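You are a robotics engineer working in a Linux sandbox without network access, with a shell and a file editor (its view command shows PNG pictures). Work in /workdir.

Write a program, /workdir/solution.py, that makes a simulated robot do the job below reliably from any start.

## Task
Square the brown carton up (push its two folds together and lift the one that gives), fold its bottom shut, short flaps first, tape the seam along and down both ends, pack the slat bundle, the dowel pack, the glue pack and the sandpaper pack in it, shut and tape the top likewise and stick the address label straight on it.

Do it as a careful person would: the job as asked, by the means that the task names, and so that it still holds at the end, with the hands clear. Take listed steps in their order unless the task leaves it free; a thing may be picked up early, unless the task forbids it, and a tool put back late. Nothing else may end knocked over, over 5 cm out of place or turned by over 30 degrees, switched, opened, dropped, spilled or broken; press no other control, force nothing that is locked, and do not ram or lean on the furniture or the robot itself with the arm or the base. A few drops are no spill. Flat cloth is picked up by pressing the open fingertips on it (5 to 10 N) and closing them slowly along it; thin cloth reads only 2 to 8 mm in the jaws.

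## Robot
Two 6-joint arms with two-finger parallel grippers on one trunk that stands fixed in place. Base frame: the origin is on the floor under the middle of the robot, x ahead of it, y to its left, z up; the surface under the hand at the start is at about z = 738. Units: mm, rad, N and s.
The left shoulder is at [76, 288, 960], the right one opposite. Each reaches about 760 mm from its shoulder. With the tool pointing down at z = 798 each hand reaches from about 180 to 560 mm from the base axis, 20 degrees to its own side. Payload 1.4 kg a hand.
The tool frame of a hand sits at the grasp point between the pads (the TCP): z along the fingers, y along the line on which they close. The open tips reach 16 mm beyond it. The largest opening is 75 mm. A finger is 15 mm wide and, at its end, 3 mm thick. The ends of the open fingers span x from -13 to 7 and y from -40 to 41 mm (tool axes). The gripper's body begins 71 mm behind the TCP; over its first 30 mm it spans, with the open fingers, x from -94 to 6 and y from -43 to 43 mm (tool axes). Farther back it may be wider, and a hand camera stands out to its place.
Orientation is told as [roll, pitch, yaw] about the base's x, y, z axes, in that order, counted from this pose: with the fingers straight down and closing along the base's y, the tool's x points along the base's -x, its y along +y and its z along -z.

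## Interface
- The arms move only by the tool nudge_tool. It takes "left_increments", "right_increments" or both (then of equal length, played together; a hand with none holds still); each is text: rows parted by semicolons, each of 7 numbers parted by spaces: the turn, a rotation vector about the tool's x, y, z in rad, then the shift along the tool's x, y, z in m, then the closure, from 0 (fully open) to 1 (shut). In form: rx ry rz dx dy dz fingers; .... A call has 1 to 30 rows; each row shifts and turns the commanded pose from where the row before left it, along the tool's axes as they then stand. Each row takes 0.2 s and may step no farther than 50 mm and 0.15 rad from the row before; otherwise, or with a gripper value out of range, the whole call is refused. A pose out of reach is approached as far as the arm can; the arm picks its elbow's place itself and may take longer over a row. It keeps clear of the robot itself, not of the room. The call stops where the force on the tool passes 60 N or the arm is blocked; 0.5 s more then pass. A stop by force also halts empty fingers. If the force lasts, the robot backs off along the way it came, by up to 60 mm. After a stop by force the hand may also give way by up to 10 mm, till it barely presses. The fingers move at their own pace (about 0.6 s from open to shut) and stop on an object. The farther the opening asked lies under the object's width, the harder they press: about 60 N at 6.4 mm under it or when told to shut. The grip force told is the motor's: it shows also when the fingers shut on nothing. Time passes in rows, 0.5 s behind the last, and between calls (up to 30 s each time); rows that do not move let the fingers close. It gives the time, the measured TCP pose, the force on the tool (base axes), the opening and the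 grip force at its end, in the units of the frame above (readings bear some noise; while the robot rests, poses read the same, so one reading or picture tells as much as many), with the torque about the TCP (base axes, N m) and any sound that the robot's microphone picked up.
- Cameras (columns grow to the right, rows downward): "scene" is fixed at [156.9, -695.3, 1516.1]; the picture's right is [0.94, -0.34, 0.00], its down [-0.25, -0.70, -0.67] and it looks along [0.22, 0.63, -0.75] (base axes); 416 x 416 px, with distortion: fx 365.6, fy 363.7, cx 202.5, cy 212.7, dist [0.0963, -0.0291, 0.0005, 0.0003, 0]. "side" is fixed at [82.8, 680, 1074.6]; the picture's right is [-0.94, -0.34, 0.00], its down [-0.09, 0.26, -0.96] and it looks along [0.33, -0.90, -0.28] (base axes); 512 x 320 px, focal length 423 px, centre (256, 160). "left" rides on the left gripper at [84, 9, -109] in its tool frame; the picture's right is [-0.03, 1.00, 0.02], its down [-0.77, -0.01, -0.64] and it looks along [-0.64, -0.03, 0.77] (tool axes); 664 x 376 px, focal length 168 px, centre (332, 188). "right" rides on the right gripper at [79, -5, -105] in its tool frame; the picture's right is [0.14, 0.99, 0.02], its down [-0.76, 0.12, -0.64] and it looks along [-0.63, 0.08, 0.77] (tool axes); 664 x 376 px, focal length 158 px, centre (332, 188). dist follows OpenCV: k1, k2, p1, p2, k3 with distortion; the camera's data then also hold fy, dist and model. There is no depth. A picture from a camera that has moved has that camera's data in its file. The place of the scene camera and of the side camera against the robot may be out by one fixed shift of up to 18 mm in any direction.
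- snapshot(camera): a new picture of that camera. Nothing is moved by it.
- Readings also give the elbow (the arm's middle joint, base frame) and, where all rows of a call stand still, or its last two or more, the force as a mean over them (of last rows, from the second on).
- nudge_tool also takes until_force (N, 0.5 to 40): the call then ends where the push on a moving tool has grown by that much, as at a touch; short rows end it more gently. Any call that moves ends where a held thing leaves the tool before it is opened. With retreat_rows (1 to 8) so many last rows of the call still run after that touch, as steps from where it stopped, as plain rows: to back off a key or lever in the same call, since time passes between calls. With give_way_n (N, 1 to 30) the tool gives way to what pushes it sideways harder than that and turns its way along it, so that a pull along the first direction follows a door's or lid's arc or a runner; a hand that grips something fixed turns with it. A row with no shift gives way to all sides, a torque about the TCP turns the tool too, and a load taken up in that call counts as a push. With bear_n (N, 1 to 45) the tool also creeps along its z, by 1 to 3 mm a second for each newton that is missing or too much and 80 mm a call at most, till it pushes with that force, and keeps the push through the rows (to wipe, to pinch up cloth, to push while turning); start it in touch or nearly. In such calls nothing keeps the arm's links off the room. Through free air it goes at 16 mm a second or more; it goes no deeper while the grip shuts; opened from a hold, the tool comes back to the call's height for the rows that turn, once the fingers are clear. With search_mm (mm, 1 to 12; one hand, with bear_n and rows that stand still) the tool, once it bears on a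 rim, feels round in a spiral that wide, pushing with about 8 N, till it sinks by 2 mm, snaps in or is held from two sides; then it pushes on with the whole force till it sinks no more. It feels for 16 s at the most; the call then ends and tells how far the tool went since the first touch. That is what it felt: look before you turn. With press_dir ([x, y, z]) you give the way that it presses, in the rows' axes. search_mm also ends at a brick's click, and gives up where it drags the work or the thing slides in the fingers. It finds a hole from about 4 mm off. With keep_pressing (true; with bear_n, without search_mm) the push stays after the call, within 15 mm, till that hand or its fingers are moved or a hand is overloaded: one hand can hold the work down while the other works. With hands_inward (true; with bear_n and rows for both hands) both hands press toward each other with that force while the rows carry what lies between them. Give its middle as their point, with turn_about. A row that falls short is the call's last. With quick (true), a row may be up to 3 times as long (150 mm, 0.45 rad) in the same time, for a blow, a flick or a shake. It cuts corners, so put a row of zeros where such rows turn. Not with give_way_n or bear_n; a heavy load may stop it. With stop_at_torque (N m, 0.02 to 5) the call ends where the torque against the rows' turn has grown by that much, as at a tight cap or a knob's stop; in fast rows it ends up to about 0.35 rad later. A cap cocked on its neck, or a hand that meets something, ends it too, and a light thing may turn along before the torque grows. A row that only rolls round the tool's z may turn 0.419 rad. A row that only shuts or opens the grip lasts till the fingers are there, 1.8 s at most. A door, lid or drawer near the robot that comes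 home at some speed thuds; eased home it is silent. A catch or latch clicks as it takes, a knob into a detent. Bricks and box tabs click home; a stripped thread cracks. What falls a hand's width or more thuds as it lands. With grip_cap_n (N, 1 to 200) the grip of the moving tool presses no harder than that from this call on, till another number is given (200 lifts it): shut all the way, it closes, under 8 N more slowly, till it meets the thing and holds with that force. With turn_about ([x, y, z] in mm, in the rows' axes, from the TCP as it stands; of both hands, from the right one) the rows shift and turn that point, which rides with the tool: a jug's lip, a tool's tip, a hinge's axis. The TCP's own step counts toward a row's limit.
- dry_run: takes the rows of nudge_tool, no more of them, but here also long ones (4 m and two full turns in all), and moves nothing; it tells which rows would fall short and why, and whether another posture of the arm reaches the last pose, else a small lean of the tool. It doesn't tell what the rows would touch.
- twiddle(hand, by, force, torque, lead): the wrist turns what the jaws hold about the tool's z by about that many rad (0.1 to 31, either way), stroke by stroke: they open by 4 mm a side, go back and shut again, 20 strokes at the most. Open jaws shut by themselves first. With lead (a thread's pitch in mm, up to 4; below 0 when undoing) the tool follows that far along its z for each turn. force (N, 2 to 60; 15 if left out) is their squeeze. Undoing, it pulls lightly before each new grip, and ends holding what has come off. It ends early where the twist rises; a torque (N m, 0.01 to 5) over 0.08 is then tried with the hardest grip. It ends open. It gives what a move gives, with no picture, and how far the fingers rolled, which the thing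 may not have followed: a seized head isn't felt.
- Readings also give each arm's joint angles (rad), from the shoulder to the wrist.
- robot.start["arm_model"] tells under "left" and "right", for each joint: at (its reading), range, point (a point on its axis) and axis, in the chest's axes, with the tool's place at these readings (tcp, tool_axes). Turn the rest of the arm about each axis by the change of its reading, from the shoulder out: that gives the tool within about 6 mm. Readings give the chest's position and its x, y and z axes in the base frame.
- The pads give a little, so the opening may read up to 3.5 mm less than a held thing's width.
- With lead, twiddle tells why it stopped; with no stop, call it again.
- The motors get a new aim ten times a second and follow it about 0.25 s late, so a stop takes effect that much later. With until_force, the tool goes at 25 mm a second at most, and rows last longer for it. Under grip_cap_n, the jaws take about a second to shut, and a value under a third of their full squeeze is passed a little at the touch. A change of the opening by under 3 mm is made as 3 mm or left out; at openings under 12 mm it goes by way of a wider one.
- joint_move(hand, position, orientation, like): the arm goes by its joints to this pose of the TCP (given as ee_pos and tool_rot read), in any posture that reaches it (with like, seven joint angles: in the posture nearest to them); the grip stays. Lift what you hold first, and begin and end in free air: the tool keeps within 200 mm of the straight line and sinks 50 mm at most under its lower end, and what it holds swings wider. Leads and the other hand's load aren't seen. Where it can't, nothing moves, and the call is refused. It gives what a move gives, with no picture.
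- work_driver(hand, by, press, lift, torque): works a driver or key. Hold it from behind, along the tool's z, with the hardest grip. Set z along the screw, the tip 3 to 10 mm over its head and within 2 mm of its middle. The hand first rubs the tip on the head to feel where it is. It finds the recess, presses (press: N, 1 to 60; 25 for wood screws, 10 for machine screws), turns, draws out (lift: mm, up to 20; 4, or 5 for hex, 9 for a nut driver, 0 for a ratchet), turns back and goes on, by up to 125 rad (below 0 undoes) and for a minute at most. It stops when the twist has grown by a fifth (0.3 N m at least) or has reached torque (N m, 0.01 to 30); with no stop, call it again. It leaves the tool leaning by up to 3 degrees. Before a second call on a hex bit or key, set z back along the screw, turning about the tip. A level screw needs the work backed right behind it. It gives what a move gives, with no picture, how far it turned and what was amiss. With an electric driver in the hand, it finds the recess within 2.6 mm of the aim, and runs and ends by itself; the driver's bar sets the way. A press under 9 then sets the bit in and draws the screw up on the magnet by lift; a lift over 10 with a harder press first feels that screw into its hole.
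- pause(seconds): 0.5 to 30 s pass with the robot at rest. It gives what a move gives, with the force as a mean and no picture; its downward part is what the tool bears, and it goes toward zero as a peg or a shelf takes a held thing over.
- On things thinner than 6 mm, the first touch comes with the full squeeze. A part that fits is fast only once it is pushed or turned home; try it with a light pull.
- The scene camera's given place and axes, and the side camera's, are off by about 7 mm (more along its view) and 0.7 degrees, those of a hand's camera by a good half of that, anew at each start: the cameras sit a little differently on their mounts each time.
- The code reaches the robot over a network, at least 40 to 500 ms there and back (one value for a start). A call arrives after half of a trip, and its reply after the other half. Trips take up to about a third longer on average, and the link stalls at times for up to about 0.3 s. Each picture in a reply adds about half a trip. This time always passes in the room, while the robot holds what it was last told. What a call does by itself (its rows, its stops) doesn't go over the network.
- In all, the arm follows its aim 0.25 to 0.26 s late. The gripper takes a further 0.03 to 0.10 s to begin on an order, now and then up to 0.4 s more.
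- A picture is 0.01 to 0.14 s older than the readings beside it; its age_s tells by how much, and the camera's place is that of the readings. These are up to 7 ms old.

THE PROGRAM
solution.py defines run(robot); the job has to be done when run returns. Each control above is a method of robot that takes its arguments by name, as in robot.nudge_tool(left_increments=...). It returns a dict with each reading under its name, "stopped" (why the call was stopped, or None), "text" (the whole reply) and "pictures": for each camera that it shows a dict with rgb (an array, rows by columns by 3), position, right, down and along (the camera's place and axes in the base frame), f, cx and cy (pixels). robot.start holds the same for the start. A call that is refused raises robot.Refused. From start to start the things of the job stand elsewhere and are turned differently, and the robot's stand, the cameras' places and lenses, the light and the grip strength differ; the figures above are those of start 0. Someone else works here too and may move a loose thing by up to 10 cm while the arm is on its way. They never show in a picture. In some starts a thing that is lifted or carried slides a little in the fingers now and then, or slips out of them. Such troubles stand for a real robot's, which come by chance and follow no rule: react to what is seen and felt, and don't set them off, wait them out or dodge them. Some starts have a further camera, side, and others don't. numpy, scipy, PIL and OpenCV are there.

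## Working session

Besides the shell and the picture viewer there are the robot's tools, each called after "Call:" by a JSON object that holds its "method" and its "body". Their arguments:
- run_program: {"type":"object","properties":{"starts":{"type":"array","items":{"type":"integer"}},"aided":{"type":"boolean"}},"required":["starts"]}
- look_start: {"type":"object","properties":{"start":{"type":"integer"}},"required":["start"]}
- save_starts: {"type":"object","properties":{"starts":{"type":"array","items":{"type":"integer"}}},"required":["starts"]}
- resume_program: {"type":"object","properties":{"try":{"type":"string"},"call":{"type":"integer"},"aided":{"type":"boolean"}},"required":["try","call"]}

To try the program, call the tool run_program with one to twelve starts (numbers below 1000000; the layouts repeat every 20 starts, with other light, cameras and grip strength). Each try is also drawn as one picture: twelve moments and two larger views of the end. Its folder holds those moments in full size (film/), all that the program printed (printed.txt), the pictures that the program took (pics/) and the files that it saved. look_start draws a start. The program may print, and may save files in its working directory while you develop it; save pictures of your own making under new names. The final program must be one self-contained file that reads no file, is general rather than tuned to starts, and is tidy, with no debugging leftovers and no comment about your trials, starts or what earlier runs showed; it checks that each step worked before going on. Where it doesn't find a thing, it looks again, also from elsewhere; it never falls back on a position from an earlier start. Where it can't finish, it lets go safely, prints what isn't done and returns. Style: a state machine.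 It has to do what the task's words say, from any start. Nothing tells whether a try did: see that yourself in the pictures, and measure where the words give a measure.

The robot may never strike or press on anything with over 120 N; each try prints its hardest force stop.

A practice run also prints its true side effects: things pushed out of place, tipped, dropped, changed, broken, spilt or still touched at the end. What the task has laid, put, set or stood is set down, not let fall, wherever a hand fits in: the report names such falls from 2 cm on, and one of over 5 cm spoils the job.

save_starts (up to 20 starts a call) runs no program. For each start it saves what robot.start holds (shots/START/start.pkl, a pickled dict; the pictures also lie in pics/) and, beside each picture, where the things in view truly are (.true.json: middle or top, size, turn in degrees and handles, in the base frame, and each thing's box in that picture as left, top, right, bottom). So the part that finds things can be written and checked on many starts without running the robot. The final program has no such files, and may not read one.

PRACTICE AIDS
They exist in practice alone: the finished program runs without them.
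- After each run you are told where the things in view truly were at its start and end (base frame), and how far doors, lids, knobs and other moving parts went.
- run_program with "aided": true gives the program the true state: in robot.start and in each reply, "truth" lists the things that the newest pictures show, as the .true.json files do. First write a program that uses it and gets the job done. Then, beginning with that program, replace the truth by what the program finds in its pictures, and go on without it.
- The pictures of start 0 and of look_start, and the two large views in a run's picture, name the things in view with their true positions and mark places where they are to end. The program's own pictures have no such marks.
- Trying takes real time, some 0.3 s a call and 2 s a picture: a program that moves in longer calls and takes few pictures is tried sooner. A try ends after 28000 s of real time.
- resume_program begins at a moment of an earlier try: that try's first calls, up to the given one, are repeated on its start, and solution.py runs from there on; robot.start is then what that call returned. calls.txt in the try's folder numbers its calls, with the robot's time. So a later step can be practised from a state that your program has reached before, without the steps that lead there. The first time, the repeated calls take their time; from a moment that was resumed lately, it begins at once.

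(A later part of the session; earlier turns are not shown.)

```bash
cd /workdir/dev; sed -n 330,640p job.py
```

```text
        goal, lying = self.places["work"], bool(self.carton.pitch)
        if not lying and apart(self.carton.place(), goal) < 30:
            return self.pack if self.end_in_work() == "top" else self.fold_short
        if self.carton.is_shut():
            self.slide_carton(goal)
            return self.stand_up
        tries, jaws = [], 60 if lying else 40
        for share in (1.0, 0.7, 0.4):
            place = blend(self.carton.place() @ placed(0, -50 * self.carton.pitch, 0), goal, share)
            place[0, 3] = max(place[0, 3], 340 * lying)
            for side in LONG[:1] if lying else LONG:
                stages, flaps = self.carton_way(side, place, 6)
                options = Options(self.pinch_way(flaps, FLAP_GRIPS[side][:, None]), [jaws] * 2 + [4] * 5 + [30] * 2, touching=0)
                scenes = [self.around() + [(T, half + 8) for T, half in stage.boxes([side])] for stage in stages[:1] + stages + stages[-1:]]
                tries += [(rate(h, options, scenes).max(), h, side, place, options, scenes) for h in HANDS]
            score, hand, side, place, options, scenes = max(tries, key=lambda t: t[0])
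            if score >= 15:
                break
        if lying and score < 12 and apart(self.carton.place(), self.places["facing"]) > 20:
            self.slide_carton(self.places["facing"])
            return self.stand_up
        options = options._replace(liking=-np.abs(FLAP_GRIPS[side][:, 1, 3]) / (12 if lying else 30))
        grip = FLAP_GRIPS[side][self.plan({hand: options}, scenes, "move the carton")[hand]]
        way = lambda: self.pinch_way(self.carton_way(side, place, 16)[1], grip)
        path = self.pinch(hand, way, jaws)
        self.arms.move({hand: path[2:-1]}, step=14)
        self.carton = self.carton.moved(place)._replace(pitch=0.0)
        self.release(hand)
        self.inspect()
        return self.stand_up

    def carton_way(self, side, place, count):
        """The carton on its way to stand at a place, and the poses of the flap that it is taken by.

        Its foot can be dragged but not pushed, so it is brought home before the carton tips over it."""
        carton, stages, flaps = self.carton, [], []
        first, last = carton.place() @ carton.foot(), place @ carton._replace(pitch=0.0).foot()
        for s in np.linspace(0, 1, count):
            stage = carton._replace(pitch=carton.pitch * (1 - s))
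            stages.append(stage.moved(blend(first, last, min(s / 0.65, 1) if carton.pitch else s) @ inverse(stage.foot())).off_the_trunk())
            bend, lift = (-rad(28) * (1 - s) ** 0.7, 5 * math.sin(math.pi * s)) if carton.pitch else (0, 0)
            flaps.append(shifted(stages[-1].hinge(side, carton.angle(side) + bend), lift * EZ))
        edge = (0, 0, FLAP - 10)
        at_rest = shifted(flaps[0], apply(carton.hinge(side, carton.angle(side)), edge) - apply(flaps[0], edge))
        return stages[:1] + stages, np.array([at_rest] + flaps)

    @staticmethod
    def pinch_way(flaps, grips):
        """The hand's poses while it holds a flap, with its approach before them and its retreat after."""
        poses = flaps @ grips
        return np.concatenate([drawn_back(poses[..., :1, :, :]), poses, drawn_back(poses[..., -1:, :, :])], -3)

    def pinch(self, hand, way, opening):
        """Takes hold of a flap at the start of a way, which is worked out anew after a last look."""
        self.arms.grip(hand, opening)
        self.go({hand: way()[0]})
        self.glance()
        path = way()
        self.arms.move({hand: path[:2]}, step=12)
        self.arms.grip(hand, 0)
        if not 1.2 < self.arms.width(hand) < 9:
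            raise Trouble("the flap isn't between the fingers")
        return path

    def release(self, hand):
        self.arms.grip(hand, 30)
        self.arms.move({hand: drawn_back(self.arms.aimed[hand])})

    # ------------------------------------------------------------ folding
    def fold_short(self):
        """Over-folds the short flaps as far as there is room in the carton, so that they stay down."""
        carton = self.carton
        least = math.degrees(min(carton.flap0, carton.flap2))
        if least > (48 if self.packed else 78) or max(carton.flap1, carton.flap3) > rad(20):
            return self.fold_long
        if least > 48:
            self.overfold(152 - 5 * int(self.setbacks["fold_short"]))
        else:
            self.fold_one(END, 102)
        self.inspect()
        return self.stand_up

    def fold_long(self):
        if min(self.carton.flap1, self.carton.flap3) > rad(42):
            return self.ready_gun
        self.fold_one(BROAD, 92)
        self.inspect()
        return self.fold_long if apart(self.carton.place(), self.places["work"]) < 45 else self.stand_up

    def fold_one(self, sides, deepest):
        """Breaks the crease of one of two opposite flaps. Once both are broken, pushes the higher one down."""
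        stiff = sorted(side for side in sides.values() if self.carton.angle(side) < rad(14) and self.visits[self.end_in_work(), side] < 2)
        if not (stiff and self.crease(stiff)):
            self.push_flap(sides, min(HANDS, key=lambda h: self.carton.angle(sides[h])), deepest)

    def flap_point(self, side, step):
        return apply(self.carton.hinge(side, rad(step[0])), (5 + step[2], 0, step[1]))

    def approach_flaps(self, sides, strokes):
        """Takes the fingertips to the start of a stroke each, on opposite sides. Gives a hand's poses from one step to another."""
        stages = [self.carton] * len(BACKING)
        for h, side in sides.items():
            stages = [stage.folded([side], max(rad(step[0]), stage.angle(side))) for stage, step in zip(stages, strokes[h])]
        turns = self.plan_touch({h: [self.flap_point(sides[h], step) for step in strokes[h]] for h in HANDS},
                                [self.around() + stage.boxes() for stage in stages], "fold the flaps")

        def poses(h, first, last, count):
            return [self.touching(h, turns[h], self.flap_point(sides[h], step), -step[3] * self.carton.hinge(sides[h], rad(step[0]))[:3, 0])
                    for step in np.linspace(first, last, count + 1)[1:]]

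        self.go({h: poses(h, strokes[h][0], strokes[h][0], 1)[0] for h in HANDS})
        self.glance()
        return poses

    def push_flap(self, sides, hand, deepest):
        """Pushes a flap down, square to its face and as hard as it takes, while the other hand backs the carton."""
        arms, backer = self.arms, OTHER[hand]
        strokes = {hand: stroke(self.carton.angle(sides[hand]), deepest, 60, 0), backer: BACKING}
        poses = self.approach_flaps(sides, strokes)
        arms.move({h: poses(h, *strokes[h][:2], 3) for h in HANDS}, step=12)
        hinge, steps = self.carton.hinge(sides[hand]), {h: strokes[h][1] for h in HANDS}
        angle, force, slid = steps[hand][0], 2.0, np.zeros(3)
        for _ in range(9):
            goal = min(angle + 17, deepest)
            before, steps = steps, {hand: (goal, 62, 0, force), backer: (*BACKING[1][:3], 0.5 + 0.8 * force * max(math.cos(rad(goal)), 0))}
            arms.move({h: shifted(np.array(poses(h, before[h], steps[h], 3)), slid * (h == hand)) for h in HANDS}, step=12)
            slid = hinge[:3, 0] * np.clip((arms.tip(backer) - self.flap_point(sides[backer], BACKING[1])) @ hinge[:3, 0], -25, 0)
            out, _, up = apply(inverse(hinge), arms.tip(hand) - slid)
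            angle = math.degrees(math.atan2(-out, up)) + 4
            LOG("     push %.0f F%.1f -> %.0f r%.0f slid %.0f" % (goal, force, angle, math.hypot(out, up), np.linalg.norm(slid)))
            force = np.clip(force + 0.8 + (goal - angle) / 7, 1, 12)
            if angle > deepest - 6:
                break
        arms.wait(5)
        arms.move({h: poses(h, steps[h], strokes[h][4], 9) + poses(h, *strokes[h][4:], 2) for h in HANDS}, step=12)
        self.carton = self.carton.folded([sides[hand]], rad(strokes[hand][-1][0]))

    def overfold(self, deepest):
        """Pushes both short flaps far into the carton at once."""
        strokes = {h: stroke(self.carton.angle(END[h]), deepest, 44, 5) for h in HANDS}
        poses = self.approach_flaps(END, strokes)
        for legs, seconds in (((0, 1, 2), 6), ((3, 4), 0.5)):
            self.arms.move({h: [T for k in legs for T in poses(h, *strokes[h][k:k + 2], (3, 3, 13, 9, 2)[k])] for h in HANDS}, step=12)
            self.arms.wait(seconds)
        self.carton = self.carton.folded(SHORT, rad(0.6 * deepest))

    def crease(self, sides):
        """Bends one of these flaps over between the fingers, if there is room. The other hand keeps short flaps that stand up out of its way."""
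        arms, carton = self.arms, self.carton
        holding = min(carton.flap0, carton.flap2) < rad(84) and tuple(sides) == LONG
        lying = frame((0, 0, 0), turn(EY, rad(47)) @ DOWN) @ placed(52, 0, 26)
        holds = np.array([placed(0, aside, -6) @ about(2, rad(heading + flip)) @ about(0, rad(roll)) @ lying for aside in (0, -25, 25)
                          for heading in (0, -12, 12) for flip in (0, 180) for roll in (0, -15, 15)])
        tries = []
        for last in (75, 60, 48, 40, 33):
            for side, hand in itertools.product(sides, HANDS):
                angles = np.linspace(carton.angle(side), rad(last), 5)
                stages = [carton.folded(SHORT if side in LONG else [], SQUARE).folded([side], angle) for angle in np.r_[angles[0], angles, 0.55 * angles[-1]]]
                scenes = [self.around() + stage.boxes([side]) for stage in stages]
                options = {hand: Options(self.pinch_way(carton.hinge(side, np.r_[angles, 0.55 * angles[-1]]), FLAP_GRIPS[side][:, None])[:, [*range(6), 7]],
                                         [40] * 2 + [4] * 4 + [30], touching=0)}
                if holding:
                    hold_path = [shifted(top_of(carton) @ holds, up * EZ) for up in (0, 0, 0, 0, 130, 130, 130)]
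                    options[OTHER[hand]] = Options(np.stack(hold_path, 1), liking=-np.abs(holds[:, 1, :3]) @ (6, 0, 6))
                    scenes = [self.around() + stage.boxes([side, *SHORT]) for stage in stages]
                tries.append((choose(options, scenes)[0], last, side, hand, options, scenes))
            if max(t[0] for t in tries) >= 14:
                break
        score, last, side, hand, options, scenes = max(tries, key=lambda t: t[0])
        if score < ENOUGH:
            return False
        ways = self.plan(options, scenes, "crease a flap")
        grip, holder = FLAP_GRIPS[side][ways[hand]], OTHER[hand]

        def bend(first, last, force=5.0):
            flaps = self.carton.hinge(side, np.radians(np.linspace(first, last, 2 + int(abs(last - first) / 4))))
            arms.move({hand: [leaning(hand, flap @ grip, -force * EZ, torque=-0.04 * force * flap[:3, 1]) for flap in flaps]})

        if holding:
            arms.grip(holder, 0)
            self.go({holder: options[holder].poses[ways[holder], -1], hand: options[hand].poses[ways[hand], 0]})
        self.pinch(hand, lambda: self.pinch_way(self.carton.hinge(side, vec(self.carton.angle(side))), grip), 40)
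        if holding:
            hold = top_of(self.carton) @ holds[ways[holder]]
            arms.move({holder: [shifted(hold, 60 * EZ), leaning(holder, hold, -4 * EZ, (-52, 0, -26))]}, step=12)
        bend(math.degrees(self.carton.angle(side)), last / 2)
        if holding:
            arms.move({holder: [hold, shifted(hold, 130 * EZ)]}, step=20)
        bend(last / 2, last)
        arms.wait(3)
        bend(last, 0.55 * last, 0)
        self.carton = self.carton.folded([side], rad(0.55 * last)).folded(SHORT if holding else [], rad(86))
        self.visits[self.end_in_work(), side] += 1
        self.release(hand)
        return True

    # ------------------------------------------------------------ taping
    def ready_gun(self):
        """Turns the gun on the table till the hand can take it the way round that taping needs."""
        if apart(self.carton.place(), self.places["work"]) >= 45:
            return self.stand_up
        gun = self.things["tape gun"]
        self.examine(gun)
        if side_of(gun.pose):
            self.right_gun()
        elif self.ease_of(TAPING_GRIP, gun.pose[None])[0] < 12:
            spots = self.gun_spots(0, 10)
            self.shift_gun(spots[self.ease_of(TAPING_GRIP, spots) >= 24])
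        else:
            return self.tape
        return self.ready_gun

    def ease_of(self, grip, poses):
        """How well the gun can be taken with a grip and lifted, at each of these poses."""
        return rate("right", Options(shifted(poses[:, None] @ grip, vec(0, 110)[:, None] * EZ), 40), [self.scene(self.things["tape gun"])] * 2)

    def gun_spots(self, side, degrees, margin=25):
        """Free places for the gun to rest on this side, turned in steps of so many degrees."""
        gun = self.things["tape gun"]
        x, y, yaw = np.transpose(list(itertools.product(range(200, 561, 40), range(-620, -199, 40), np.radians(range(-180, 180, degrees)))))
        spots = placed(x, y, self.floor + gun.half[2], yaw + yaw_of(gun.pose)) @ SIDES[side]
        return spots[self.is_free(gun, spots, self.work_zones(), margin)]

    def shift_gun(self, goals):
        """Moves the gun close over the table to the nearest of these goals that it can get to, or else toward them."""
        gun = self.things["tape gun"]
        if not len(goals):
            raise Trouble("there is no room to turn the tape gun")
        side = side_of(gun.pose)
        grips, liking = gun_grips(side, (0, -18, 18))
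        scenes = [self.scene(gun) + gun_core(gun)] * 2 + [self.scene(gun)] * 2
        nearest = min(goals, key=lambda goal: apart(gun.pose, goal))
        for goals, wanted in ((goals, gun.pose), (self.gun_spots(side, 30), nearest)):
            ways = np.array([[blend(gun.pose, goal, s) for s in np.linspace(0, 1, 9)] for goal in goals])
            clear = self.is_free(gun, ways[:, 1:-1], margin=8).all(1)
            cost = np.array([apart(wanted, goal) / 25 for goal in goals]) * (1 if wanted is gun.pose else 8) + 15 * ~clear
            options = self.carry_options(gun, grips, liking - cost[:, None], goals, 55)["right"]
            if rate("right", options, scenes).max() >= ENOUGH:
                break
        goal, grip = divmod(self.plan({"right": options}, scenes, "move the tape gun")["right"], len(grips))
        rise = 15 if clear[goal] else 100
        self.pick(gun, "right", grips[grip], rise)
        way = shifted(ways[goal] @ self.held["right"][1], rise * EZ)
        if joints_for("right", way)[1].min() > 0.03:
            self.arms.move({"right": way}, step=15)
        else:
            self.go({"right": above("right", goals[goal] @ self.held["right"][1], 55)})
        self.put_down("right", goals[goal], min(rise, 55))

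    def right_gun(self):
        """Gives the fallen gun a quarter turn toward its plate: it is set down so far tilted that it sinks the rest of the way."""
        arms, gun = self.arms, self.things["tape gun"]
        side = side_of(gun.pose)
        after, share = (3, 0.85) if side == 2 else (0, 0.6)
        (grips, liking), spots = gun_grips(side, [0]), self.gun_spots(after, 20, 35)
        goals = spots @ inverse(SIDES[after]) @ frame(23 * EZ, blend(SIDES[side], SIDES[after], share)[:3, :3])
        first, last = np.tile(gun.pose @ grips, (len(goals), 1, 1)), (goals[:, None] @ grips).reshape(-1, 4, 4)
        options = Options(np.stack([above("right", first, 90), first, shifted(last, 70 * EZ), last, drawn_back(last)], 1), self.jaws_for(gun),
                          liking=np.add.outer([-apart(gun.pose, goal) / 60 for goal in goals], liking).ravel())
        scenes = [self.scene(gun) + gun_core(gun)] * 2 + [self.scene(gun)] * 3
        if not len(goals) or rate("right", options, scenes).max() < ENOUGH:
            spots = self.gun_spots(side, 20)
            self.shift_gun(spots[self.ease_of(grips[liking.argmax()], spots) >= 24])
            return
        goal, grip = divmod(self.plan({"right": options}, scenes, "turn the tape gun over")["right"], len(grips))
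        self.pick(gun, "right", grips[grip], 90)
        last = goals[goal] @ self.held["right"][1]
        self.go({"right": shifted(last, 70 * EZ)})
        arms.move({"right": shifted(last, 10 * EZ)}, step=15)
        PEEK(self, "scene", "right")
        self.put_down("right", goals[goal], 10)
        arms.move({"right": drawn_back(last, 70)}, step=10)
        PEEK(self, "scene", "right")
        gun.pose = spots[goal]

    def tape(self):
        """Runs a strip up the right end and along the seam to past its middle, while the left hand holds the flaps down."""
        arms, gun = self.arms, self.things["tape gun"]
        shut = lambda: self.carton.folded(range(4), SQUARE)
        way = self.plan(taping_options(self.carton), [self.around(gun) + shut().boxes()] * 5, "tape the seam")["left"]
        holding = lambda: taping_options(self.carton)["left"].poses[way, 0]
        self.pick(gun, "right", TAPING_GRIP, 110)
        grip = self.held["right"][1]
        arms.grip("left", WIDEST)
        self.go({"right": gun_poses(self.carton, [(180, -20, 45)], grip)[0], "left": shifted(holding(), 80 * EZ)})
        self.glance()
        hold, spring = holding(), 0 if self.carton.is_shut() else 6
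        arms.move({"left": [shifted(hold, 65 * EZ)] + [leaning("left", hold, -force * EZ, TIP) for force in (spring, 14)]}, step=12)
        if abs(arms.tip("left")[2] - top_of(self.carton)[2, 3]) > 20:
            raise Trouble("the fingers don't hold the flaps down")
        self.carton = shut()
        self.glance()
        top, roller, trim = top_of(self.carton), (inverse(grip) @ ROLLER)[:3, 3], np.zeros(3)
        for row in UP_THE_WALL + ALONG_THE_TOP:
            pose, push = shifted(gun_poses(self.carton, [row], grip)[0], top[:3, :3] @ trim), top[:3, :3] @ (row[3], 0, row[4])
            arms.move({"right": leaning("right", pose, push, roller), "left": leaning("left", hold, push * (-0.8, -0.8, 0) - 14 * EZ, TIP)}, step=10)
            miss = apply(inverse(top) @ arms.pose("right"), roller) - (row[0], 0, row[1])
            trim = np.clip((miss[0] if row[3] and row[1] < -20 else trim[0], trim[1] - 0.6 * miss[1], miss[2] if row[4] else trim[2]),
                           (-9, -20, -9), (6, 20, 6))
            LOG("     roll", row[:2], apply(inverse(top) @ arms.pose("right"), roller), trim, apply(inverse(top), arms.tip("left")))
            if row[4] and miss[2] < -18:
                arms.move({"right": [shifted(arms.pose("right"), top[:3, :3] @ (12, 0, up)) for up in (0, 70)]}, step=10)
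                break
        arms.move({"left": [hold, shifted(hold, 70 * EZ)]})
        self.go({"right": shifted(gun.pose @ grip, 110 * EZ)})
        self.put_down("right", gun.pose)
        return self.check_tape

    def check_tape(self):
        """Looks for tape from the middle of the seam to down the right end; it is redder than the card beside it."""
        self.inspect()
```

```bash
cd /workdir/dev; sed -n 640,941p job.py
```

```text
        self.inspect()
        if not self.carton.is_shut():
            return self.fold_long
        top, eyes = top_of(self.carton), []
        way, aside = np.meshgrid((10, 30, 50, 70, 90, 110, 138, 158), (-10, -5, 0, 5, 10, -50, -42, 42, 50))
        seen = taped = np.zeros(way.shape[1], bool)
        while len(eyes) < 3 and not taped.all():
            self.take_view("right", apply(top, (100, 0, -15)), (230, 340), unlike=eyes, facing=top[:3, 0])
            view = self.arms.look("right")
            pixels = view.project(apply(top, np.stack([np.minimum(way, 124), aside, np.minimum(124 - way, 0)], -1)))
            redness, shown = view.colours(pixels) @ (1, 0, -1), view.shows(pixels).all(0)
            seen, taped = seen | shown, taped | shown & (np.median(redness[:5], 0) - np.median(redness[5:], 0) > 0.18)
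            eyes.append(view.pose[:3, 3])
            LOG("   tape", 100 * (np.median(redness[:5], 0) - np.median(redness[5:], 0)), "unseen", (~shown).sum(), apply(inverse(top), eyes[-1]), "BARE" * int((seen & ~taped).any()))
        bare = seen & ~taped
        self.visits["strip", self.strips] += 1
        if bare.any() and self.visits["strip", self.strips] < 4:
            return self.ready_gun
        if bare.any():
            print("Not done: a strip of tape has a gap.")
        self.strips += 1
        return {2: self.tip_over, 4: self.return_gun}.get(self.strips, self.turn_round)

    def turn_round(self):
        """Turns the shut carton, stroke by stroke, till its other end is on the right."""
        goal = self.places["work"] @ about(2, math.pi)
        if apart(self.carton.place(), goal) < 35:
            self.carton = self.last_seen = self.carton.moved(self.carton.place() @ about(2, math.pi))
            return self.ready_gun
        left = wrap(yaw_of(goal) - self.carton.yaw)
        self.slide_carton(goal @ about(2, left / math.ceil(abs(left) / rad(100) + 1e-6) - left))
        return self.turn_round

    def return_gun(self):
        gun = self.things["tape gun"]
        self.examine(gun)
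        if apart(gun.pose, gun.home) < 35:
            return self.take_label
        if side_of(gun.pose):
            self.right_gun()
        else:
            self.shift_gun(shifted(gun.home @ about(2, np.radians((0, -6, 6))), vec((0, 0, 0), (-12, 0, 0))[:, None]).reshape(-1, 4, 4))
        return self.return_gun

    # ------------------------------------------------------------ turning over and packing
    def tip_over(self):
        """Lifts the carton by its ends, off its middle, between the pads of the lower fingers, so that it swings onto its side."""
        arms, place, facing = self.arms, self.carton.place(), self.places["facing"]
        if self.carton.other_flaps:
            return self.stand_up
        if apart(place, facing) > 35:
            self.slide_carton(facing)
            return self.tip_over
        point = lambda h, out, ahead, up: apply(place, (-SIDE[h] * (124 + out), ahead, up))
        lying = lambda: Carton(0, 0, self.floor, 0, SQUARE, other_flaps=SQUARE).moved(place @ placed(0, -12, 0))
        inward, options = {h: SIDE[h] * place[:3, 0] for h in HANDS}, {}
        for h in HANDS:
            (askew, across, _), upright = (inward[h] @ TURNS).T, TURNS[:, 2, 1]
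            fitting = (np.abs(askew) < 0.4) & (np.abs(upright) > 0.68) & (np.sign(upright) * across > 0.62) & (TURNS[:, 2, 2] < 0)
            turns = TURNS[fitting]
            options[h] = Options(tips_at([point(h, *step) for step in TIPPING], turns, lower_pad(turns)), WIDEST, touching=3,
                                 liking=-30 * np.abs(np.abs(askew[fitting]) - 0.12))
        scenes = [self.scene()] * 2 + [self.around()] * 3 + [self.around() + lying().boxes()] * 2
        turns = {h: options[h].poses[way, 0, :3, :3] for h, way in self.plan(options, scenes, "turn the carton over").items()}
        LOG("   pads", *[100 * inward[h] @ turns[h] for h in HANDS])
        poses = lambda steps, force=0.0: {h: [self.touching(h, turns[h], point(h, *step), force * inward[h], lower_pad(turns[h])) for step in steps]
                                          for h in HANDS}
        span = lambda: -sum(apply(arms.pose(h), lower_pad(turns[h])) @ inward[h] for h in HANDS)
        for hand in HANDS:
            arms.grip(hand, WIDEST)
        self.go({h: path[0] for h, path in poses(TIPPING[:1]).items()})
        self.glance()
        place = self.carton.place()
        arms.move(poses(TIPPING[:2]), step=10)
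        arms.move(poses(TIPPING[1:2], 7.5), step=8)
        length, self.carton = span(), lying()
        arms.move(poses(TIPPING[2:3], 7.5), step=4)
        PEEK(self, "scene"); LOG("   span", length, span())
        if span() < length - 10:
            raise Trouble("the carton has slipped out")
        arms.move(poses(TIPPING[3:6], 7.5), step=5)
        arms.move(poses(TIPPING[5:]), step=8)
        self.inspect()
        return self.tip_over

    def slot_for(self, pack):
        """Two rows of two layers, the flat packs below."""
        layer, row = divmod(PACKS.index(pack.name), 2)
        below = 2 * self.things[PACKS[row]].half[2] * layer
        return self.carton.place() @ placed(0, (-32, 31)[row], 9 + below + pack.half[2])

    def pack(self):
        waiting = [self.things[name] for name in PACKS if self.things[name] not in self.packed]
        if not waiting:
            return self.fold_short
        pack = waiting[0]
        grips, liking = pack_grips(pack)
        play = min(106 - pack.half[0], 22)
        ends = np.array([placed(along, 0, abs(tilt) / 3) @ about(0, rad(tilt)) @ about(2, end)
                         for along in (0, -play, play) for tilt in range(-12, 13, 4) for end in (0, math.pi)])
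        liking = liking - 25 * np.abs(ends[:, 1:2, 2])
        rise = 2 * TOP + FLAP + 20 + pack.half[0] / 4 + pack.half[2] - (self.slot_for(pack)[2, 3] - self.floor)
        options, scenes = self.carry_options(pack, grips, liking, self.slot_for(pack) @ ends, rise), [self.scene(pack)] * 4
        hand = self.handiest(options, scenes)
        if rate(hand, options[hand], scenes).max() < ENOUGH and self.shift_pack(pack):
            return self.pack
        end, grip = divmod(self.plan({hand: options[hand]}, scenes, f"pack the {pack.name}")[hand], len(grips))
        self.pick(pack, hand, grips[grip], 55)
        over = lambda: above(hand, self.slot_for(pack) @ ends[end] @ self.held[hand][1], rise)
        self.go({hand: over()})
        self.glance()
        self.arms.move({hand: over()})
        self.put_down(hand, self.slot_for(pack) @ ends[end], rise)
        self.packed.append(pack)
        if len(waiting) == 1:
            self.inspect()
        return self.pack

    # ------------------------------------------------------------ labelling
    def plan_laying(self, carton, grips, ease=math.inf):
        """How well the label can be laid on the carton and pressed down, with the best of these grips and the best spot for that."""
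        scene, plans = self.around() + carton.boxes(), []
        for spot in LABEL_SPOTS:
            over, last = top_of(carton) @ spot @ LAYING[[0, -1], None] @ grips
            scores = np.minimum(ease, rate("right", Options(np.stack([over, last, drawn_out(last)], 1), 14), [scene] * 3))
            scores += (scores >= ENOUGH) * 9 * (1 - np.abs(grips[:, 1, 2]))
            pinning = choose(pinning_options(top_of(carton) @ spot, last[scores.argmax()]), [scene] * 5)[0]
            plans.append((scores.max() + 3 * min(pinning - 22, 0), grips[scores.argmax()], spot))
        return max(plans, key=lambda plan: plan[0])

    def see_label(self, views, near):
        """The pose of the label where it lies on the carton, or None."""
        guesses = [near @ placed(x, y, 2, rad(yaw)) for x in (0, -22, 22) for y in (0, -16, 16) for yaw in (0, -12, 12)]
        rows = [BENT_LABEL.settle((*T[:3, 3], yaw_of(T), 0, 0, 0.2), (12, 12, 3, 0.2, 0.1, 0.05, 0.3), views, (4.5, 3, 2, 1.4, 1)) for T in guesses]
        total, seen = BENT_LABEL.evidence(rows, views, 3.0)
        fit, (x, y, _, yaw, *_) = max(zip(total / (seen + 30), rows), key=lambda found: found[0])
        LOG("   label", xyy(inverse(near) @ placed(x, y, 0, yaw)), "q%.2f" % fit, TRUE_LABEL(self, near, views))
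        return placed(x, y, top_of(self.carton)[2, 3], yaw) if fit > 0.28 else None

    def take_label(self):
        """Turns the carton so that the label can be laid on it, and takes the label off its feeder by the free end."""
        arms, label = self.arms, self.things["label"]
        self.examine(label)
        taking = lambda grips: np.stack([drawn_out(label.pose @ LABEL[0] @ grips), label.pose @ LABEL[0] @ grips], -3)
        scenes = [self.scene(label) + [Solid(label.pose @ FEEDER[0], FEEDER[1])]] * 2
        ease = rate("right", Options(taking(LABEL_GRIPS), 14), scenes)
        turned = [self.carton] + [self.carton.moved(self.places["work"] @ about(2, rad(angle))) for angle in (0, -30, -55, -80, -100)]
        plans = [(*self.plan_laying(carton, LABEL_GRIPS, ease), carton) for carton in turned]
        _, grip, _, carton = max(plans, key=lambda plan: plan[0] + 4 * (plan is plans[0]))
        LOG("   label", np.array([plan[0] for plan in plans]), "fingers", 100 * grip[:3, 2])
        if carton is not self.carton:
            self.slide_carton(carton.place())
            return self.take_label
        self.plan({"right": Options(taking(grip[None]), 14)}, scenes, "take the label")
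        arms.grip("right", 30)
        self.go({"right": taking(grip)[0]})
        arms.move({"right": taking(grip)}, step=10)
        arms.grip("right", 0)
        PEEK(self, "right")
        arms.move({"right": shifted(taking(grip)[1], vec(10, 125)[:, None] * EZ)}, step=8)
        self.label_grip = grip
        return self.lay_label

    def lay_label(self):
        """Drags the hanging label flat onto a long flap, and sets it straight while it is still in the fingers."""
        arms, grip, before = self.arms, self.label_grip, self.carton
        arms.grip("right", 0)
        arms.carried["right"] = np.c_[apply(inverse(grip), HANGING_LABEL), np.full(len(HANGING_LABEL), 12)]
        self.label_spot = self.plan_laying(self.carton, grip[None])[2]
        spot = lambda: top_of(self.carton) @ self.label_spot
        self.go({"right": spot() @ LAYING[0] @ grip})
        self.inspect()
        if apart(before.place(), self.carton.place()) > NEAR:
            return self.lay_label
        arms.move({"right": spot() @ LAYING @ grip}, step=6)
        arms.carried["right"] = NO_BALLS
        for _ in range(4):
            views = self.views_of(spot()[:3, 3], ["left"], (200, 300), [arms.look("right")])
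            self.see_carton(views)
            laid = self.see_label(views, spot())
            if laid is None:
                self.back_off("right")
                return self.take_label
            miss = inverse(spot()) @ laid
            if abs(yaw_of(miss)) < rad(1.5) and np.all(np.abs(miss[:2, 3]) < (14, 6)):
                break
            arms.move({"right": [blend(laid, spot(), s) @ inverse(laid) @ arms.aimed["right"] for s in (0.5, 1)]}, step=4, rows=2)
        return self.pin_label

    def pin_label(self):
        """The left fingertips pin the label while the right hand lets go of it."""
        arms, spot, holding = self.arms, top_of(self.carton) @ self.label_spot, self.arms.aimed["right"]
        turn_left = TURNS[self.plan(pinning_options(spot, holding), [self.scene()] * 5, "pin the label")["left"]]
        dab = lambda along, up, force=0: self.touching("left", turn_left, apply(spot, (along, 0, up)), -force * EZ)
        arms.grip("left", 0)
        arms.travel("left", dab(50, 70), self.scene())
        arms.move({"left": [dab(25, 30), dab(25, 0), dab(25, 0, 6)]}, step=10)
        PEEK(self, "right")
        arms.grip("right", 12)
        arms.move({"right": drawn_out(holding)}, step=5)
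        PEEK(self, "right")
        arms.move({"left": [dab(25, 0), dab(25, 30), dab(50, 70)]}, step=10)
        self.back_off("right")
        return self.press_label

    def press_label(self):
        """Presses the label down all over with the fingertips."""
        spot = top_of(self.carton) @ self.label_spot
        steps = [(x, y, up, force) for x, y in DABS for up, force in ((15, 0), (0, 0), (0, 6), (0, 6), (0, 0), (15, 0))] + [(0, 0, 70, 0)]
        options = Options(tips_at(apply(spot, [(0, 0, 70), (42, 22, 0), (42, -22, 0), (-42, 22, 0), (-42, -22, 0)]), TURNS), liking=-10 * TURNS[:, 2, 2])
        turn_left = TURNS[self.plan({"left": options}, [self.scene()] * 5, "press the label down")["left"]]
        dabs = [self.touching("left", turn_left, apply(spot, step[:3]), -step[3] * EZ) for step in steps]
        self.arms.grip("left", 0)
        self.go({"left": dabs[-1]})
        self.arms.move({"left": dabs}, step=10, rows=2)
        return self.check_label

    def check_label(self):
        """A label that isn't on the carton may have stuck to the finger, and is laid again."""
        views = self.views_of(top_of(self.carton)[:3, 3], HANDS)
        self.see_carton(views, 30, 8)
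        laid = self.see_label(views, top_of(self.carton) @ self.label_spot)
        if laid is None:
            return self.lay_label if self.visits["check_label"] < 3 else self.give_up
        self.label_stuck = True
        if abs(wrap(yaw_of(laid) - self.carton.yaw, math.pi)) > rad(5):
            print("Not done: the label isn't straight.")
        return self.withdraw

    # ------------------------------------------------------------ when a step hasn't worked, and at the end
    def let_go(self):
        """Puts down what the hands hold and draws them back."""
        arms = self.arms
        for hand in HANDS:
            if hand in self.held and not self.holds(hand):
                thing, grip = self.held[hand]
                fallen = arms.pose(hand) @ inverse(grip)
                thing.pose = placed(*fallen[:2, 3], thing.pose[2, 3], yaw_of(fallen))
                self.lost.append(thing)
                self.forget_load(hand)
            if hand not in self.held and arms.opening[hand] < 25 and arms.width(hand) > 1:
                arms.move({hand: arms.pose(hand)}, step=15)
                arms.grip(hand, min(arms.width(hand) + 25, WIDEST))
        for hand in HANDS:
            self.back_off(hand)
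        for hand, (thing, grip) in list(self.held.items()):
            self.go({hand: shifted(thing.pose @ grip, 60 * EZ)})
            self.put_down(hand, thing.pose)

    def recover(self):
        """Lets go, looks how things stand now, and takes up the step that was broken off."""
        if not self.carton:
            return self.interrupted
        self.let_go()
        self.inspect()
        while self.lost:
            thing = self.lost[-1]
            if self.interrupted == self.pack and covered(thing.pose[:3, 3], [self.footprint(self.carton)]):
                self.packed.append(thing)
            else:
                self.examine(thing)
            self.lost.pop()
        if self.interrupted == self.pin_label:
            return self.press_label if self.arms.opening["right"] else self.lay_label
        return self.ready_gun if self.interrupted == self.tape else self.interrupted

    def give_up(self):
        steps = (("squaring the carton", bool(self.carton) and abs(self.carton.shear) < rad(25)),
                 ("shutting and taping its bottom", self.strips >= 2), ("packing it", len(self.packed) == len(PACKS)),
                 ("shutting and taping its top", self.strips >= 4), ("sticking the label on", self.label_stuck))
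        print("Not done:", ", ".join(name for name, done in steps if not done) or "the last check")
        if self.carton:
            with contextlib.suppress(Trouble):
                self.let_go()
            with contextlib.suppress(Trouble):
                self.withdraw()

    def withdraw(self):
        self.go({hand: tool_pose(hand, HOME) for hand in HANDS})

    def advance(self, state):
        """Runs a state and gives the next one; None at the end."""
        name = state.__name__
        self.visits[name] += 1
        if self.visits[name] > MOST_VISITS.get(name, 20) or self.setbacks[name] >= MOST_SETBACKS:
            return self.give_up
        try:
            return state()
        except (Trouble, ValueError, IndexError) as trouble:
            print(f"{name.replace('_', ' ')}: {trouble}")
            TROUBLE(self, name, trouble)
            self.setbacks[name] += 0.3 if isinstance(trouble, Moved) else 1
            if state != self.recover:
                self.interrupted = state
            return self.recover


def run(robot):
    job = Job(robot)
    state = job.survey
    while state:
        state = job.advance(state)
```

```bash
cd /workdir/dev; cat things.py plan.py; cat dbg.py; cat m.sh o.sh a.sh
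```

```text
# ---------------------------------------------------------------- the table and the things on it
TABLE_HALF = vec(372, 675, 50)
PACKS = ("slat bundle", "sandpaper pack", "glue pack", "dowel pack")
KINDS = {  # half sizes, the share by which they vary, and pairs of tints that may set its top and its rim off from the table
    "tape gun": ((153, 62, 29), 0, [(tint(1, 0.2), tint(1.4, 2.2))]),
    "flat carton": ((205, 135.5, 5.5), 0, [(tint(*hue, 0.3), 4 * tint(*hue)) for hue in ((-0.2, 1), (0.6, 0.8), (1, 0), (0.6, -0.8))]),
    "label": ((57, 38, 38), 0, [(tint(0, 0, 0.6), tint(0.2, 0.4, 1.2))]),
    "leaflet": ((30, 210, 1), 0, [(tint(-1, -1.4, 0.6), tint(-0.7, -0.3, 2))]),
    "dowel pack": ((42, 23.5, 16), 0.04, [(tint(-2, 0), tint(-5, 1))]),
    "sandpaper pack": ((49.5, 25.5, 12), 0.04, [(tint(1.2, 1, 0.2), tint(2, 2, 0.3))]),
    "slat bundle": ((100, 22.5, 11.5), 0.01, [(tint(-0.2, -0.2, 1), tint(0.4, 0))]),
    "glue pack": ((54.5, 20, 17), 0.04, [(tint(-1, -1.4, 0.6), tint(-4, -5)), (tint(-1.4, 0, 0.6), tint(-5, 2))]),
}
GUN_HANDLE = (placed(-91, -17.5, 0), vec(60, 11, 15))
# How the gun rests on the table after none to three quarter turns about its length.
SIDES = placed(0, 0, vec(0, 17, -2, 20)) @ about(1, -np.radians((0, 6.6, 5, 21.4))) @ about(0, np.radians((0, 90, 180, 270)))
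LEAFLET = (placed(65, 0, 131) @ about(1, rad(35.5)), vec(2, 210, 163))
LEAFLET_FOOT = (placed(-17, 0, 0), vec(14, 215, 1))
LABEL = (placed(0, 0, 38), vec(57, 38, 0.2))
FEEDER = (placed(27, 0, 0), vec(59, 60, 37))
LOOKS = {"tape gun": [GUN_HANDLE] + [(placed(35, 9, 0, rad(30 * k)), vec(52.5, 14.2, 24)) for k in range(6)],
         "leaflet": [LEAFLET], "label": [LABEL]}
BULK = {"tape gun": [GUN_HANDLE, (placed(35, 9, 0), vec(50, 50, 29)), (placed(112, -28, 0, rad(-30)), vec(48, 22, 29))],
        "leaflet": [(placed(90, 0, 0), vec(120, 235, 3)), LEAFLET], "label": [(placed(14, 0, 0), vec(74, 64, 41))]}


def side_of(pose):
    return round(2 * math.atan2(pose[2, 1], pose[2, 2]) / math.pi) % 4


def label_plates(rows):
    """The label with its end bent up, for rows of x, y, z, yaw, roll, pitch and bend."""
    x, y, z, yaw, roll, pitch, bend = rows.T
    crease = placed(x, y, z, yaw) @ about(1, pitch) @ about(0, roll) @ placed(-19, 0, 0)
    return (np.stack([crease @ placed(38, 0, 0), crease @ about(1, bend) @ placed(-19, 0, 0)], 1),
            np.tile(vec((38, 38, 0.2), (19, 38, 0.2)), (len(rows), 1, 1)))


BENT_LABEL = Shape(label_plates, np.zeros(7), KINDS["label"][2][0][1], 10, False)


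def find_table(views, height):
    """The table as a box. Its edges are lines at its height on which the views agree."""
    slopes, count = 0.0, 1.0
    for view in views:
        pixels = view.project(MAP + (0, 0, height))
        seen = cv2.erode(np.uint8(view.shows(pixels)), np.ones((7, 7)))[..., None, None]
        slopes, count = slopes + seen * np.stack(np.gradient(cv2.GaussianBlur(view.colours(pixels), (0, 0), 1.5), axis=(0, 1)), -1), count + seen

    def best_place(yaw):
        axes = about(2, yaw)[:2, :2]
        steep = np.linalg.norm(slopes.reshape(-1, 3, 2) @ axes, axis=1)
        votes, places = np.maximum(steep - 2 * steep[:, ::-1], 0) / (steep.sum(1, keepdims=True) + 0.02), MAP[..., :2].reshape(-1, 2) @ axes
        score, middle = 0.0, []
        for axis, middles in enumerate((np.arange(380, 720, 4), np.arange(-300, 200, 4))):
            counts, bins = np.histogram(places[:, axis], 600, (-1200, 1200), weights=votes[:, axis])
            lines = np.convolve(counts, (-1, -1, -1, -1, 0, 1, 2, 2, 2, 1, 0, -1, -1, -1, -1), "same")
            both = sum(np.interp(middles + s * TABLE_HALF[axis], bins[1:] - 2, lines) for s in (1, -1))
            score, middle = score + both.max(), middle + [middles[both.argmax()]]
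        return score, *(axes @ middle), height, yaw

    guesses = [place[1:] for place in sorted(map(best_place, np.radians(range(-45, 46))))[-12:]]
    top = Shape(lambda rows: (placed(*rows.T)[:, None], np.tile(TABLE_HALF * (1, 1, 0.01), (len(rows), 1, 1))), guesses[0], (0, 0, 0), 40, False)
    rows = [top.settle(guess, (15, 15, 0, 0.02), views, (5, 2.5)) for guess in guesses]
    return placed(*rows[top.evidence(rows, views, 6.0)[0].argmax()]) @ placed(0, 0, -TABLE_HALF[2])


class Thing:
    """Something that stands on the table; its pose is that of its middle. The label's is half way up its feeder."""

    def __init__(self, name):
        self.name, self.half, self.tint = name, vec(*KINDS[name][0]), KINDS[name][2][0][1]
        self.pose, self.home, self.clarity = None, None, 0.0

    def boxes(self, pose=None):
        pose = self.pose if pose is None else pose
        return [Solid(pose @ part, half) for part, half in BULK.get(self.name, [(np.eye(4), self.half)])]

    def looks(self, rows, side):
        """Its boxes for rows of x, y, the table's height, yaw and scale."""
        poses = placed(rows[:, 0], rows[:, 1], rows[:, 2] + rows[:, 4] * self.half[2], rows[:, 3])[:, None]
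        parts, halves = map(np.array, zip(*LOOKS.get(self.name, [(np.eye(4), self.half)])))
        return poses @ SIDES[side] @ parts, rows[:, None, 4:] * halves

    def fit(self, views, height, x, y, yaw, side=0):
        """Fits its shape near a place, and at first sight its size too; gives its pose, half sizes and how well it fits."""
        size, guess = self.half.max(), (x, y, height, yaw, 1)
        shape = Shape(lambda rows: self.looks(rows, side), guess, self.tint, 10 if size < 200 else 16, self.name in PACKS)
        spread = 8 + size / 12, 8 + size / 12, 1.5, 0.03 + 10 / size, 0 if self.clarity else KINDS[self.name][1]
        values = shape.settle(guess, spread, views, (4.5, 3, 2, 1.4, 1))
        x, y, _, yaw, scale = values
        total, seen = shape.evidence([values], views, 3.0)[:, 0]
        return placed(x, y, height + scale * self.half[2], yaw) @ SIDES[side], scale * self.half, total / (seen + 8) * (abs(scale - 1) < 0.12)

    def search(self, views, table, others, allowed, yaws):
        """Looks for it on a map of the table and fits its shape where it may be."""
        height = table[2, 3] + TABLE_HALF[2]
        colours, seen = colour_map(views, height + self.half[2] * (2 if self.name == "label" else 1.3))
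        valid = seen & covered(MAP, [(table, TABLE_HALF)], -4) & ~covered(MAP, others, 8)
        plans, found = [{"tape gun": LOOKS["tape gun"], "leaflet": [LEAFLET_FOOT]}.get(self.name, [(np.eye(4), self.half)])], []
        if self.name == "tape gun" and self.home is not None:
            plans += [[(resting @ GUN_HANDLE[0], GUN_HANDLE[1])] for resting in SIDES[1:]]
        for (top_tint, self.tint), (side, plan) in itertools.product(KINDS[self.name][2], enumerate(plans)):
            for *place, contrast in itertools.islice(spots(plan, colours @ top_tint, valid, allowed, yaws), 5):
                pose, _, fit = self.fit(views, height, *place, side)
                if not covered(pose[:3, 3], others):
                    found.append((fit * (contrast if len(plans) == 1 else 1), self.tint, pose))
        if not found:
            return None, self.half, 0.0
        NOTE.append(found)
        _, self.tint, pose = max(found, key=lambda f: f[0])
        return self.fit(views, height, *pose[:2, 3], yaw_of(pose), side_of(pose))


# ---------------------------------------------------------------- choosing how to hold the hands
TURNS = np.array([turn(EZ, heading) @ turn(EY, -rad(tilt)) @ DOWN @ turn(EZ, rad(roll)) for tilt in range(0, 100, 10)
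                  for heading in np.linspace(0, 2 * math.pi, max(1, int(30 * math.sin(rad(tilt)))), endpoint=False)
                  for roll in range(0, 360, 15)])
AMPLE, ENOUGH = 25.0, 8.0               # ratings: hundredths of a rad from the joints' limits, or mm of room


class Options(NamedTuple):
    """Ways for one hand to go through the stages of a move."""
    poses: np.ndarray                   # (ways, stages, 4, 4)
    opening: float = 0.0                # or one for each stage
    carried: np.ndarray = NO_BALLS
    touching: int = 2                   # so many of a finger's balls, from its tip on, may touch table and carton
    liking: np.ndarray = 0.0


def tips_at(points, turns, tip=TIP):
    """Tool poses that put the fingertips at each of the points, with each of the turns."""
    return frame(np.asarray(points, float) - (turns @ tip[..., None]).swapaxes(-1, -2), turns[..., None, :, :])


def rate(hand, options, scenes):
    """How much room each way leaves; scenes holds the boxes that stand about at each stage."""
    q, margin = joints_for(hand, options.poses)
    score = np.minimum(100 * margin.min(1), AMPLE)
    tips = [len(options.carried) + first + k for first in (0, len(FINGER_BALLS)) for k in range(options.touching)]
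    for stage, (boxes, opening) in enumerate(zip(scenes, np.broadcast_to(options.opening, len(scenes)))):
        alive = np.flatnonzero(score > 0)
        if len(alive):
            balls = arm_balls(hand, q[alive, stage], opening, options.carried)
            gap = np.minimum(gap_to_boxes(np.delete(balls, tips, 1), boxes, 10.0),
                             gap_to_boxes(balls, [box for box in boxes if isinstance(box, Solid)], 10.0))
            score[alive] = np.min([score[alive], gap_to_self(hand, balls) / 2 + 6, 2 * gap + ENOUGH], 0)
    return score + (score >= ENOUGH) * (3 * np.minimum(margin.min(1), 0.6) + options.liking - np.min(options.liking))


def sweep(hand, options, ways):
    """The arm's balls in these ways: (stages, ways, balls, 4)."""
    return np.array([arm_balls(hand, q, np.max(options.opening), options.carried)
                     for q in joints_for(hand, options.poses[ways])[0].swapaxes(0, 1)])


def choose(options, scenes):
    """The best way for each of one or two hands that work at once, and the rating of that choice."""
    scores = {h: rate(h, o, scenes) for h, o in options.items()}
    best = min(s.max() for s in scores.values()), {h: s.argmax() for h, s in scores.items()}
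    if len(options) == 1 or best[0] < ENOUGH:
        return best
    rng, found = np.random.default_rng(0), []
    ways = {h: np.argsort(-s - 12 * rng.random(len(s)) * (s >= ENOUGH))[:min(150, (s >= ENOUGH).sum())] for h, s in scores.items()}
    balls = {h: sweep(h, options[h], ways[h]) for h in HANDS}
    for attempt in range(4):
        now = {h: rng.integers(len(ways[h])) if attempt else scores[h][ways[h]].argmax() for h in HANDS}
        for h in (HANDS * 2)[attempt % 2:][:3]:
            other = OTHER[h]
            gap = np.min([gap_between(a, b[now[other], None]) for a, b in zip(balls[h], balls[other])], 0) - 10
            own, others = scores[h][ways[h]], scores[other][ways[other][now[other]]]
            least = np.minimum(gap, np.minimum(own, others))
            merit = np.minimum(least, AMPLE) + 0.05 * np.minimum(gap, 50) + 0.2 * (own + others)
            now[h] = merit.argmax()
        found.append((merit.max(), least[now[h]], {h: ways[h][now[h]] for h in HANDS}))
    return max(found, key=lambda f: f[0])[1:]


def viewpoints(target, distances, count=4000):
    """Tool poses from which the hand's camera sees a target past the fingers."""
    rng = np.random.default_rng(0)
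    spread = lambda low, high: np.radians(rng.uniform(low, high, count))
    return (frame(target) @ about(2, spread(0, 360)) @ about(1, spread(115, 160)) @ placed(0, 0, -rng.uniform(*distances, count))
            @ about(2, spread(0, 360)) @ about(0, spread(-24, -14)) @ about(1, spread(-28, 28)) @ inverse(CAMERA))
"""load a saved state: job=load(dir,call=None) with a Fake robot"""
import os; os.environ['OMP_NUM_THREADS']=os.environ['OPENBLAS_NUM_THREADS']='1'
import sys; sys.path.insert(0,'/workdir'); sys.path.insert(0,'/workdir/dev'); os.makedirs('/tmp/dbg',exist_ok=True); os.chdir('/tmp/dbg')
import solution as S, fake
from solution import *
S.FAKE=True; S.LOG=print
def load(d,call=None):
    lay=int(re.findall(r'\d+',str(d))[-1])%20
    d='/tmp/fake/%d'%d if isinstance(d,int) else '/workdir/runs/'+d
    st=pickle.load(open(d+'/states.pkl','rb')); d=pickle.loads(st[call or max(st)]); robot=fake.Fake(lay); r=Proxy(robot)
    r.start=d['arms']['reading']; job=Dev(r); a=job.arms; a.__dict__.update(d.pop('arms')); job.__dict__.update(d)
    job.things={n:Thing(n) for n in d['things']}
    for n,t in job.things.items(): t.__dict__.update(d['things'][n])
    job.packed=[job.things[n] for n in d['packed']]; job.carton=job.last_seen=Carton(*d['carton']); robot.T=dict(a.command); robot.start.update(a.reading); robot.job=job
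    a.look=lambda h:type('V',(),dict(pose=a.pose(h)@CAMERA,hand=h))
    return job
#!/bin/bash
# m.sh RUNDIR FROM TO
awk -v a=$2 -v b=$3 '$1>=a && $1<=b' /workdir/runs/$1/moves.txt | sed -e 's/ w0//g' -e 's/-0\b/0/g'
#!/bin/bash
# o.sh RUN [FROMCALL]: compact log of all starts of a run
for d in /workdir/runs/$1*; do echo "## $(basename $d)"; awk -v f=${2:-0} '{ if ($1=="==") c=$4; if (c>=f) print }' $d/out.txt | sed -e 's/ cam\[[^]]*\]//g' -e 's/ t [0-9]* cpu.*//' -e 's/^ *//' -e 's/ call / /' | grep -v '^== clear_space' | grep -v -e 'plan move the.*[ek] [0-9]' -e 'see .* True .* d[0-9] ' -e ' glance C' | sed -e 's|-0\b|0|g' | cut -c1-170; done
#!/bin/bash
# a.sh RUN: anomalies only
for d in /workdir/runs/$1*; do echo "## $(basename $d) $(grep '^==' $d/out.txt | awk '{c[$2]++; l=$2" "$4" t"$6} END{print l, "sq"c["square"],"su"c["stand_up"],"fs"c["fold_short"],"fl"c["fold_long"],"tp"c["tape"],"tr"c["turn_round"],"to"c["tip_over"]}') $(tail -1 $d/out.txt | cut -c1-60)"; grep -e TROUBLE -e '!!' -e BARE -e CRASH -e thud -e Error $d/out.txt | sed -e 's/^ *//' -e 's|-0\b|0|g' -e 's/TROUBLE/T/' | cut -c1-150 | head -${2:-8}; done
```

```bash
cd /workdir/runs/083_start142; grep -n "pack" out.txt | head -40; ls
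```

```text
10:   44 plan move the sandpaper pack 60 l az0 tilt0 cam[-8 -6 0]
14:   56 plan move the glue pack 64 l az0 tilt0 cam[-10 3 0]
18:   68 plan move the dowel pack 48 l az-21 tilt12 cam[-4 -9 0]
193:== pack call 486 t 1093 cpu 112
194:   486 plan pack the slat bundle 45 l az0 tilt15 cam[-10 -0 -3]
197:== pack call 500 t 1127 cpu 112
198:   500 plan pack the sandpaper pack 45 l az-60 tilt15 cam[-5 8 -3]
201:== pack call 514 t 1156 cpu 113
202:   514 plan pack the glue pack 46 l az100 tilt15 cam[2 -10 -3]
206:== pack call 529 t 1192 cpu 114
207:   529 plan pack the dowel pack 46 l az-81 tilt15 cam[-2 10 -3]
211:== pack call 547 t 1223 cpu 117
217:== pack call 564 t 1262 cpu 120
223:== pack call 580 t 1289 cpu 122
235:== pack call 599 t 1326 cpu 124
247:== pack call 617 t 1367 cpu 127
calls.txt
film
film.png
looks.pkl
moves.txt
out.txt
pics
printed.txt
solution.py
states.pkl
```

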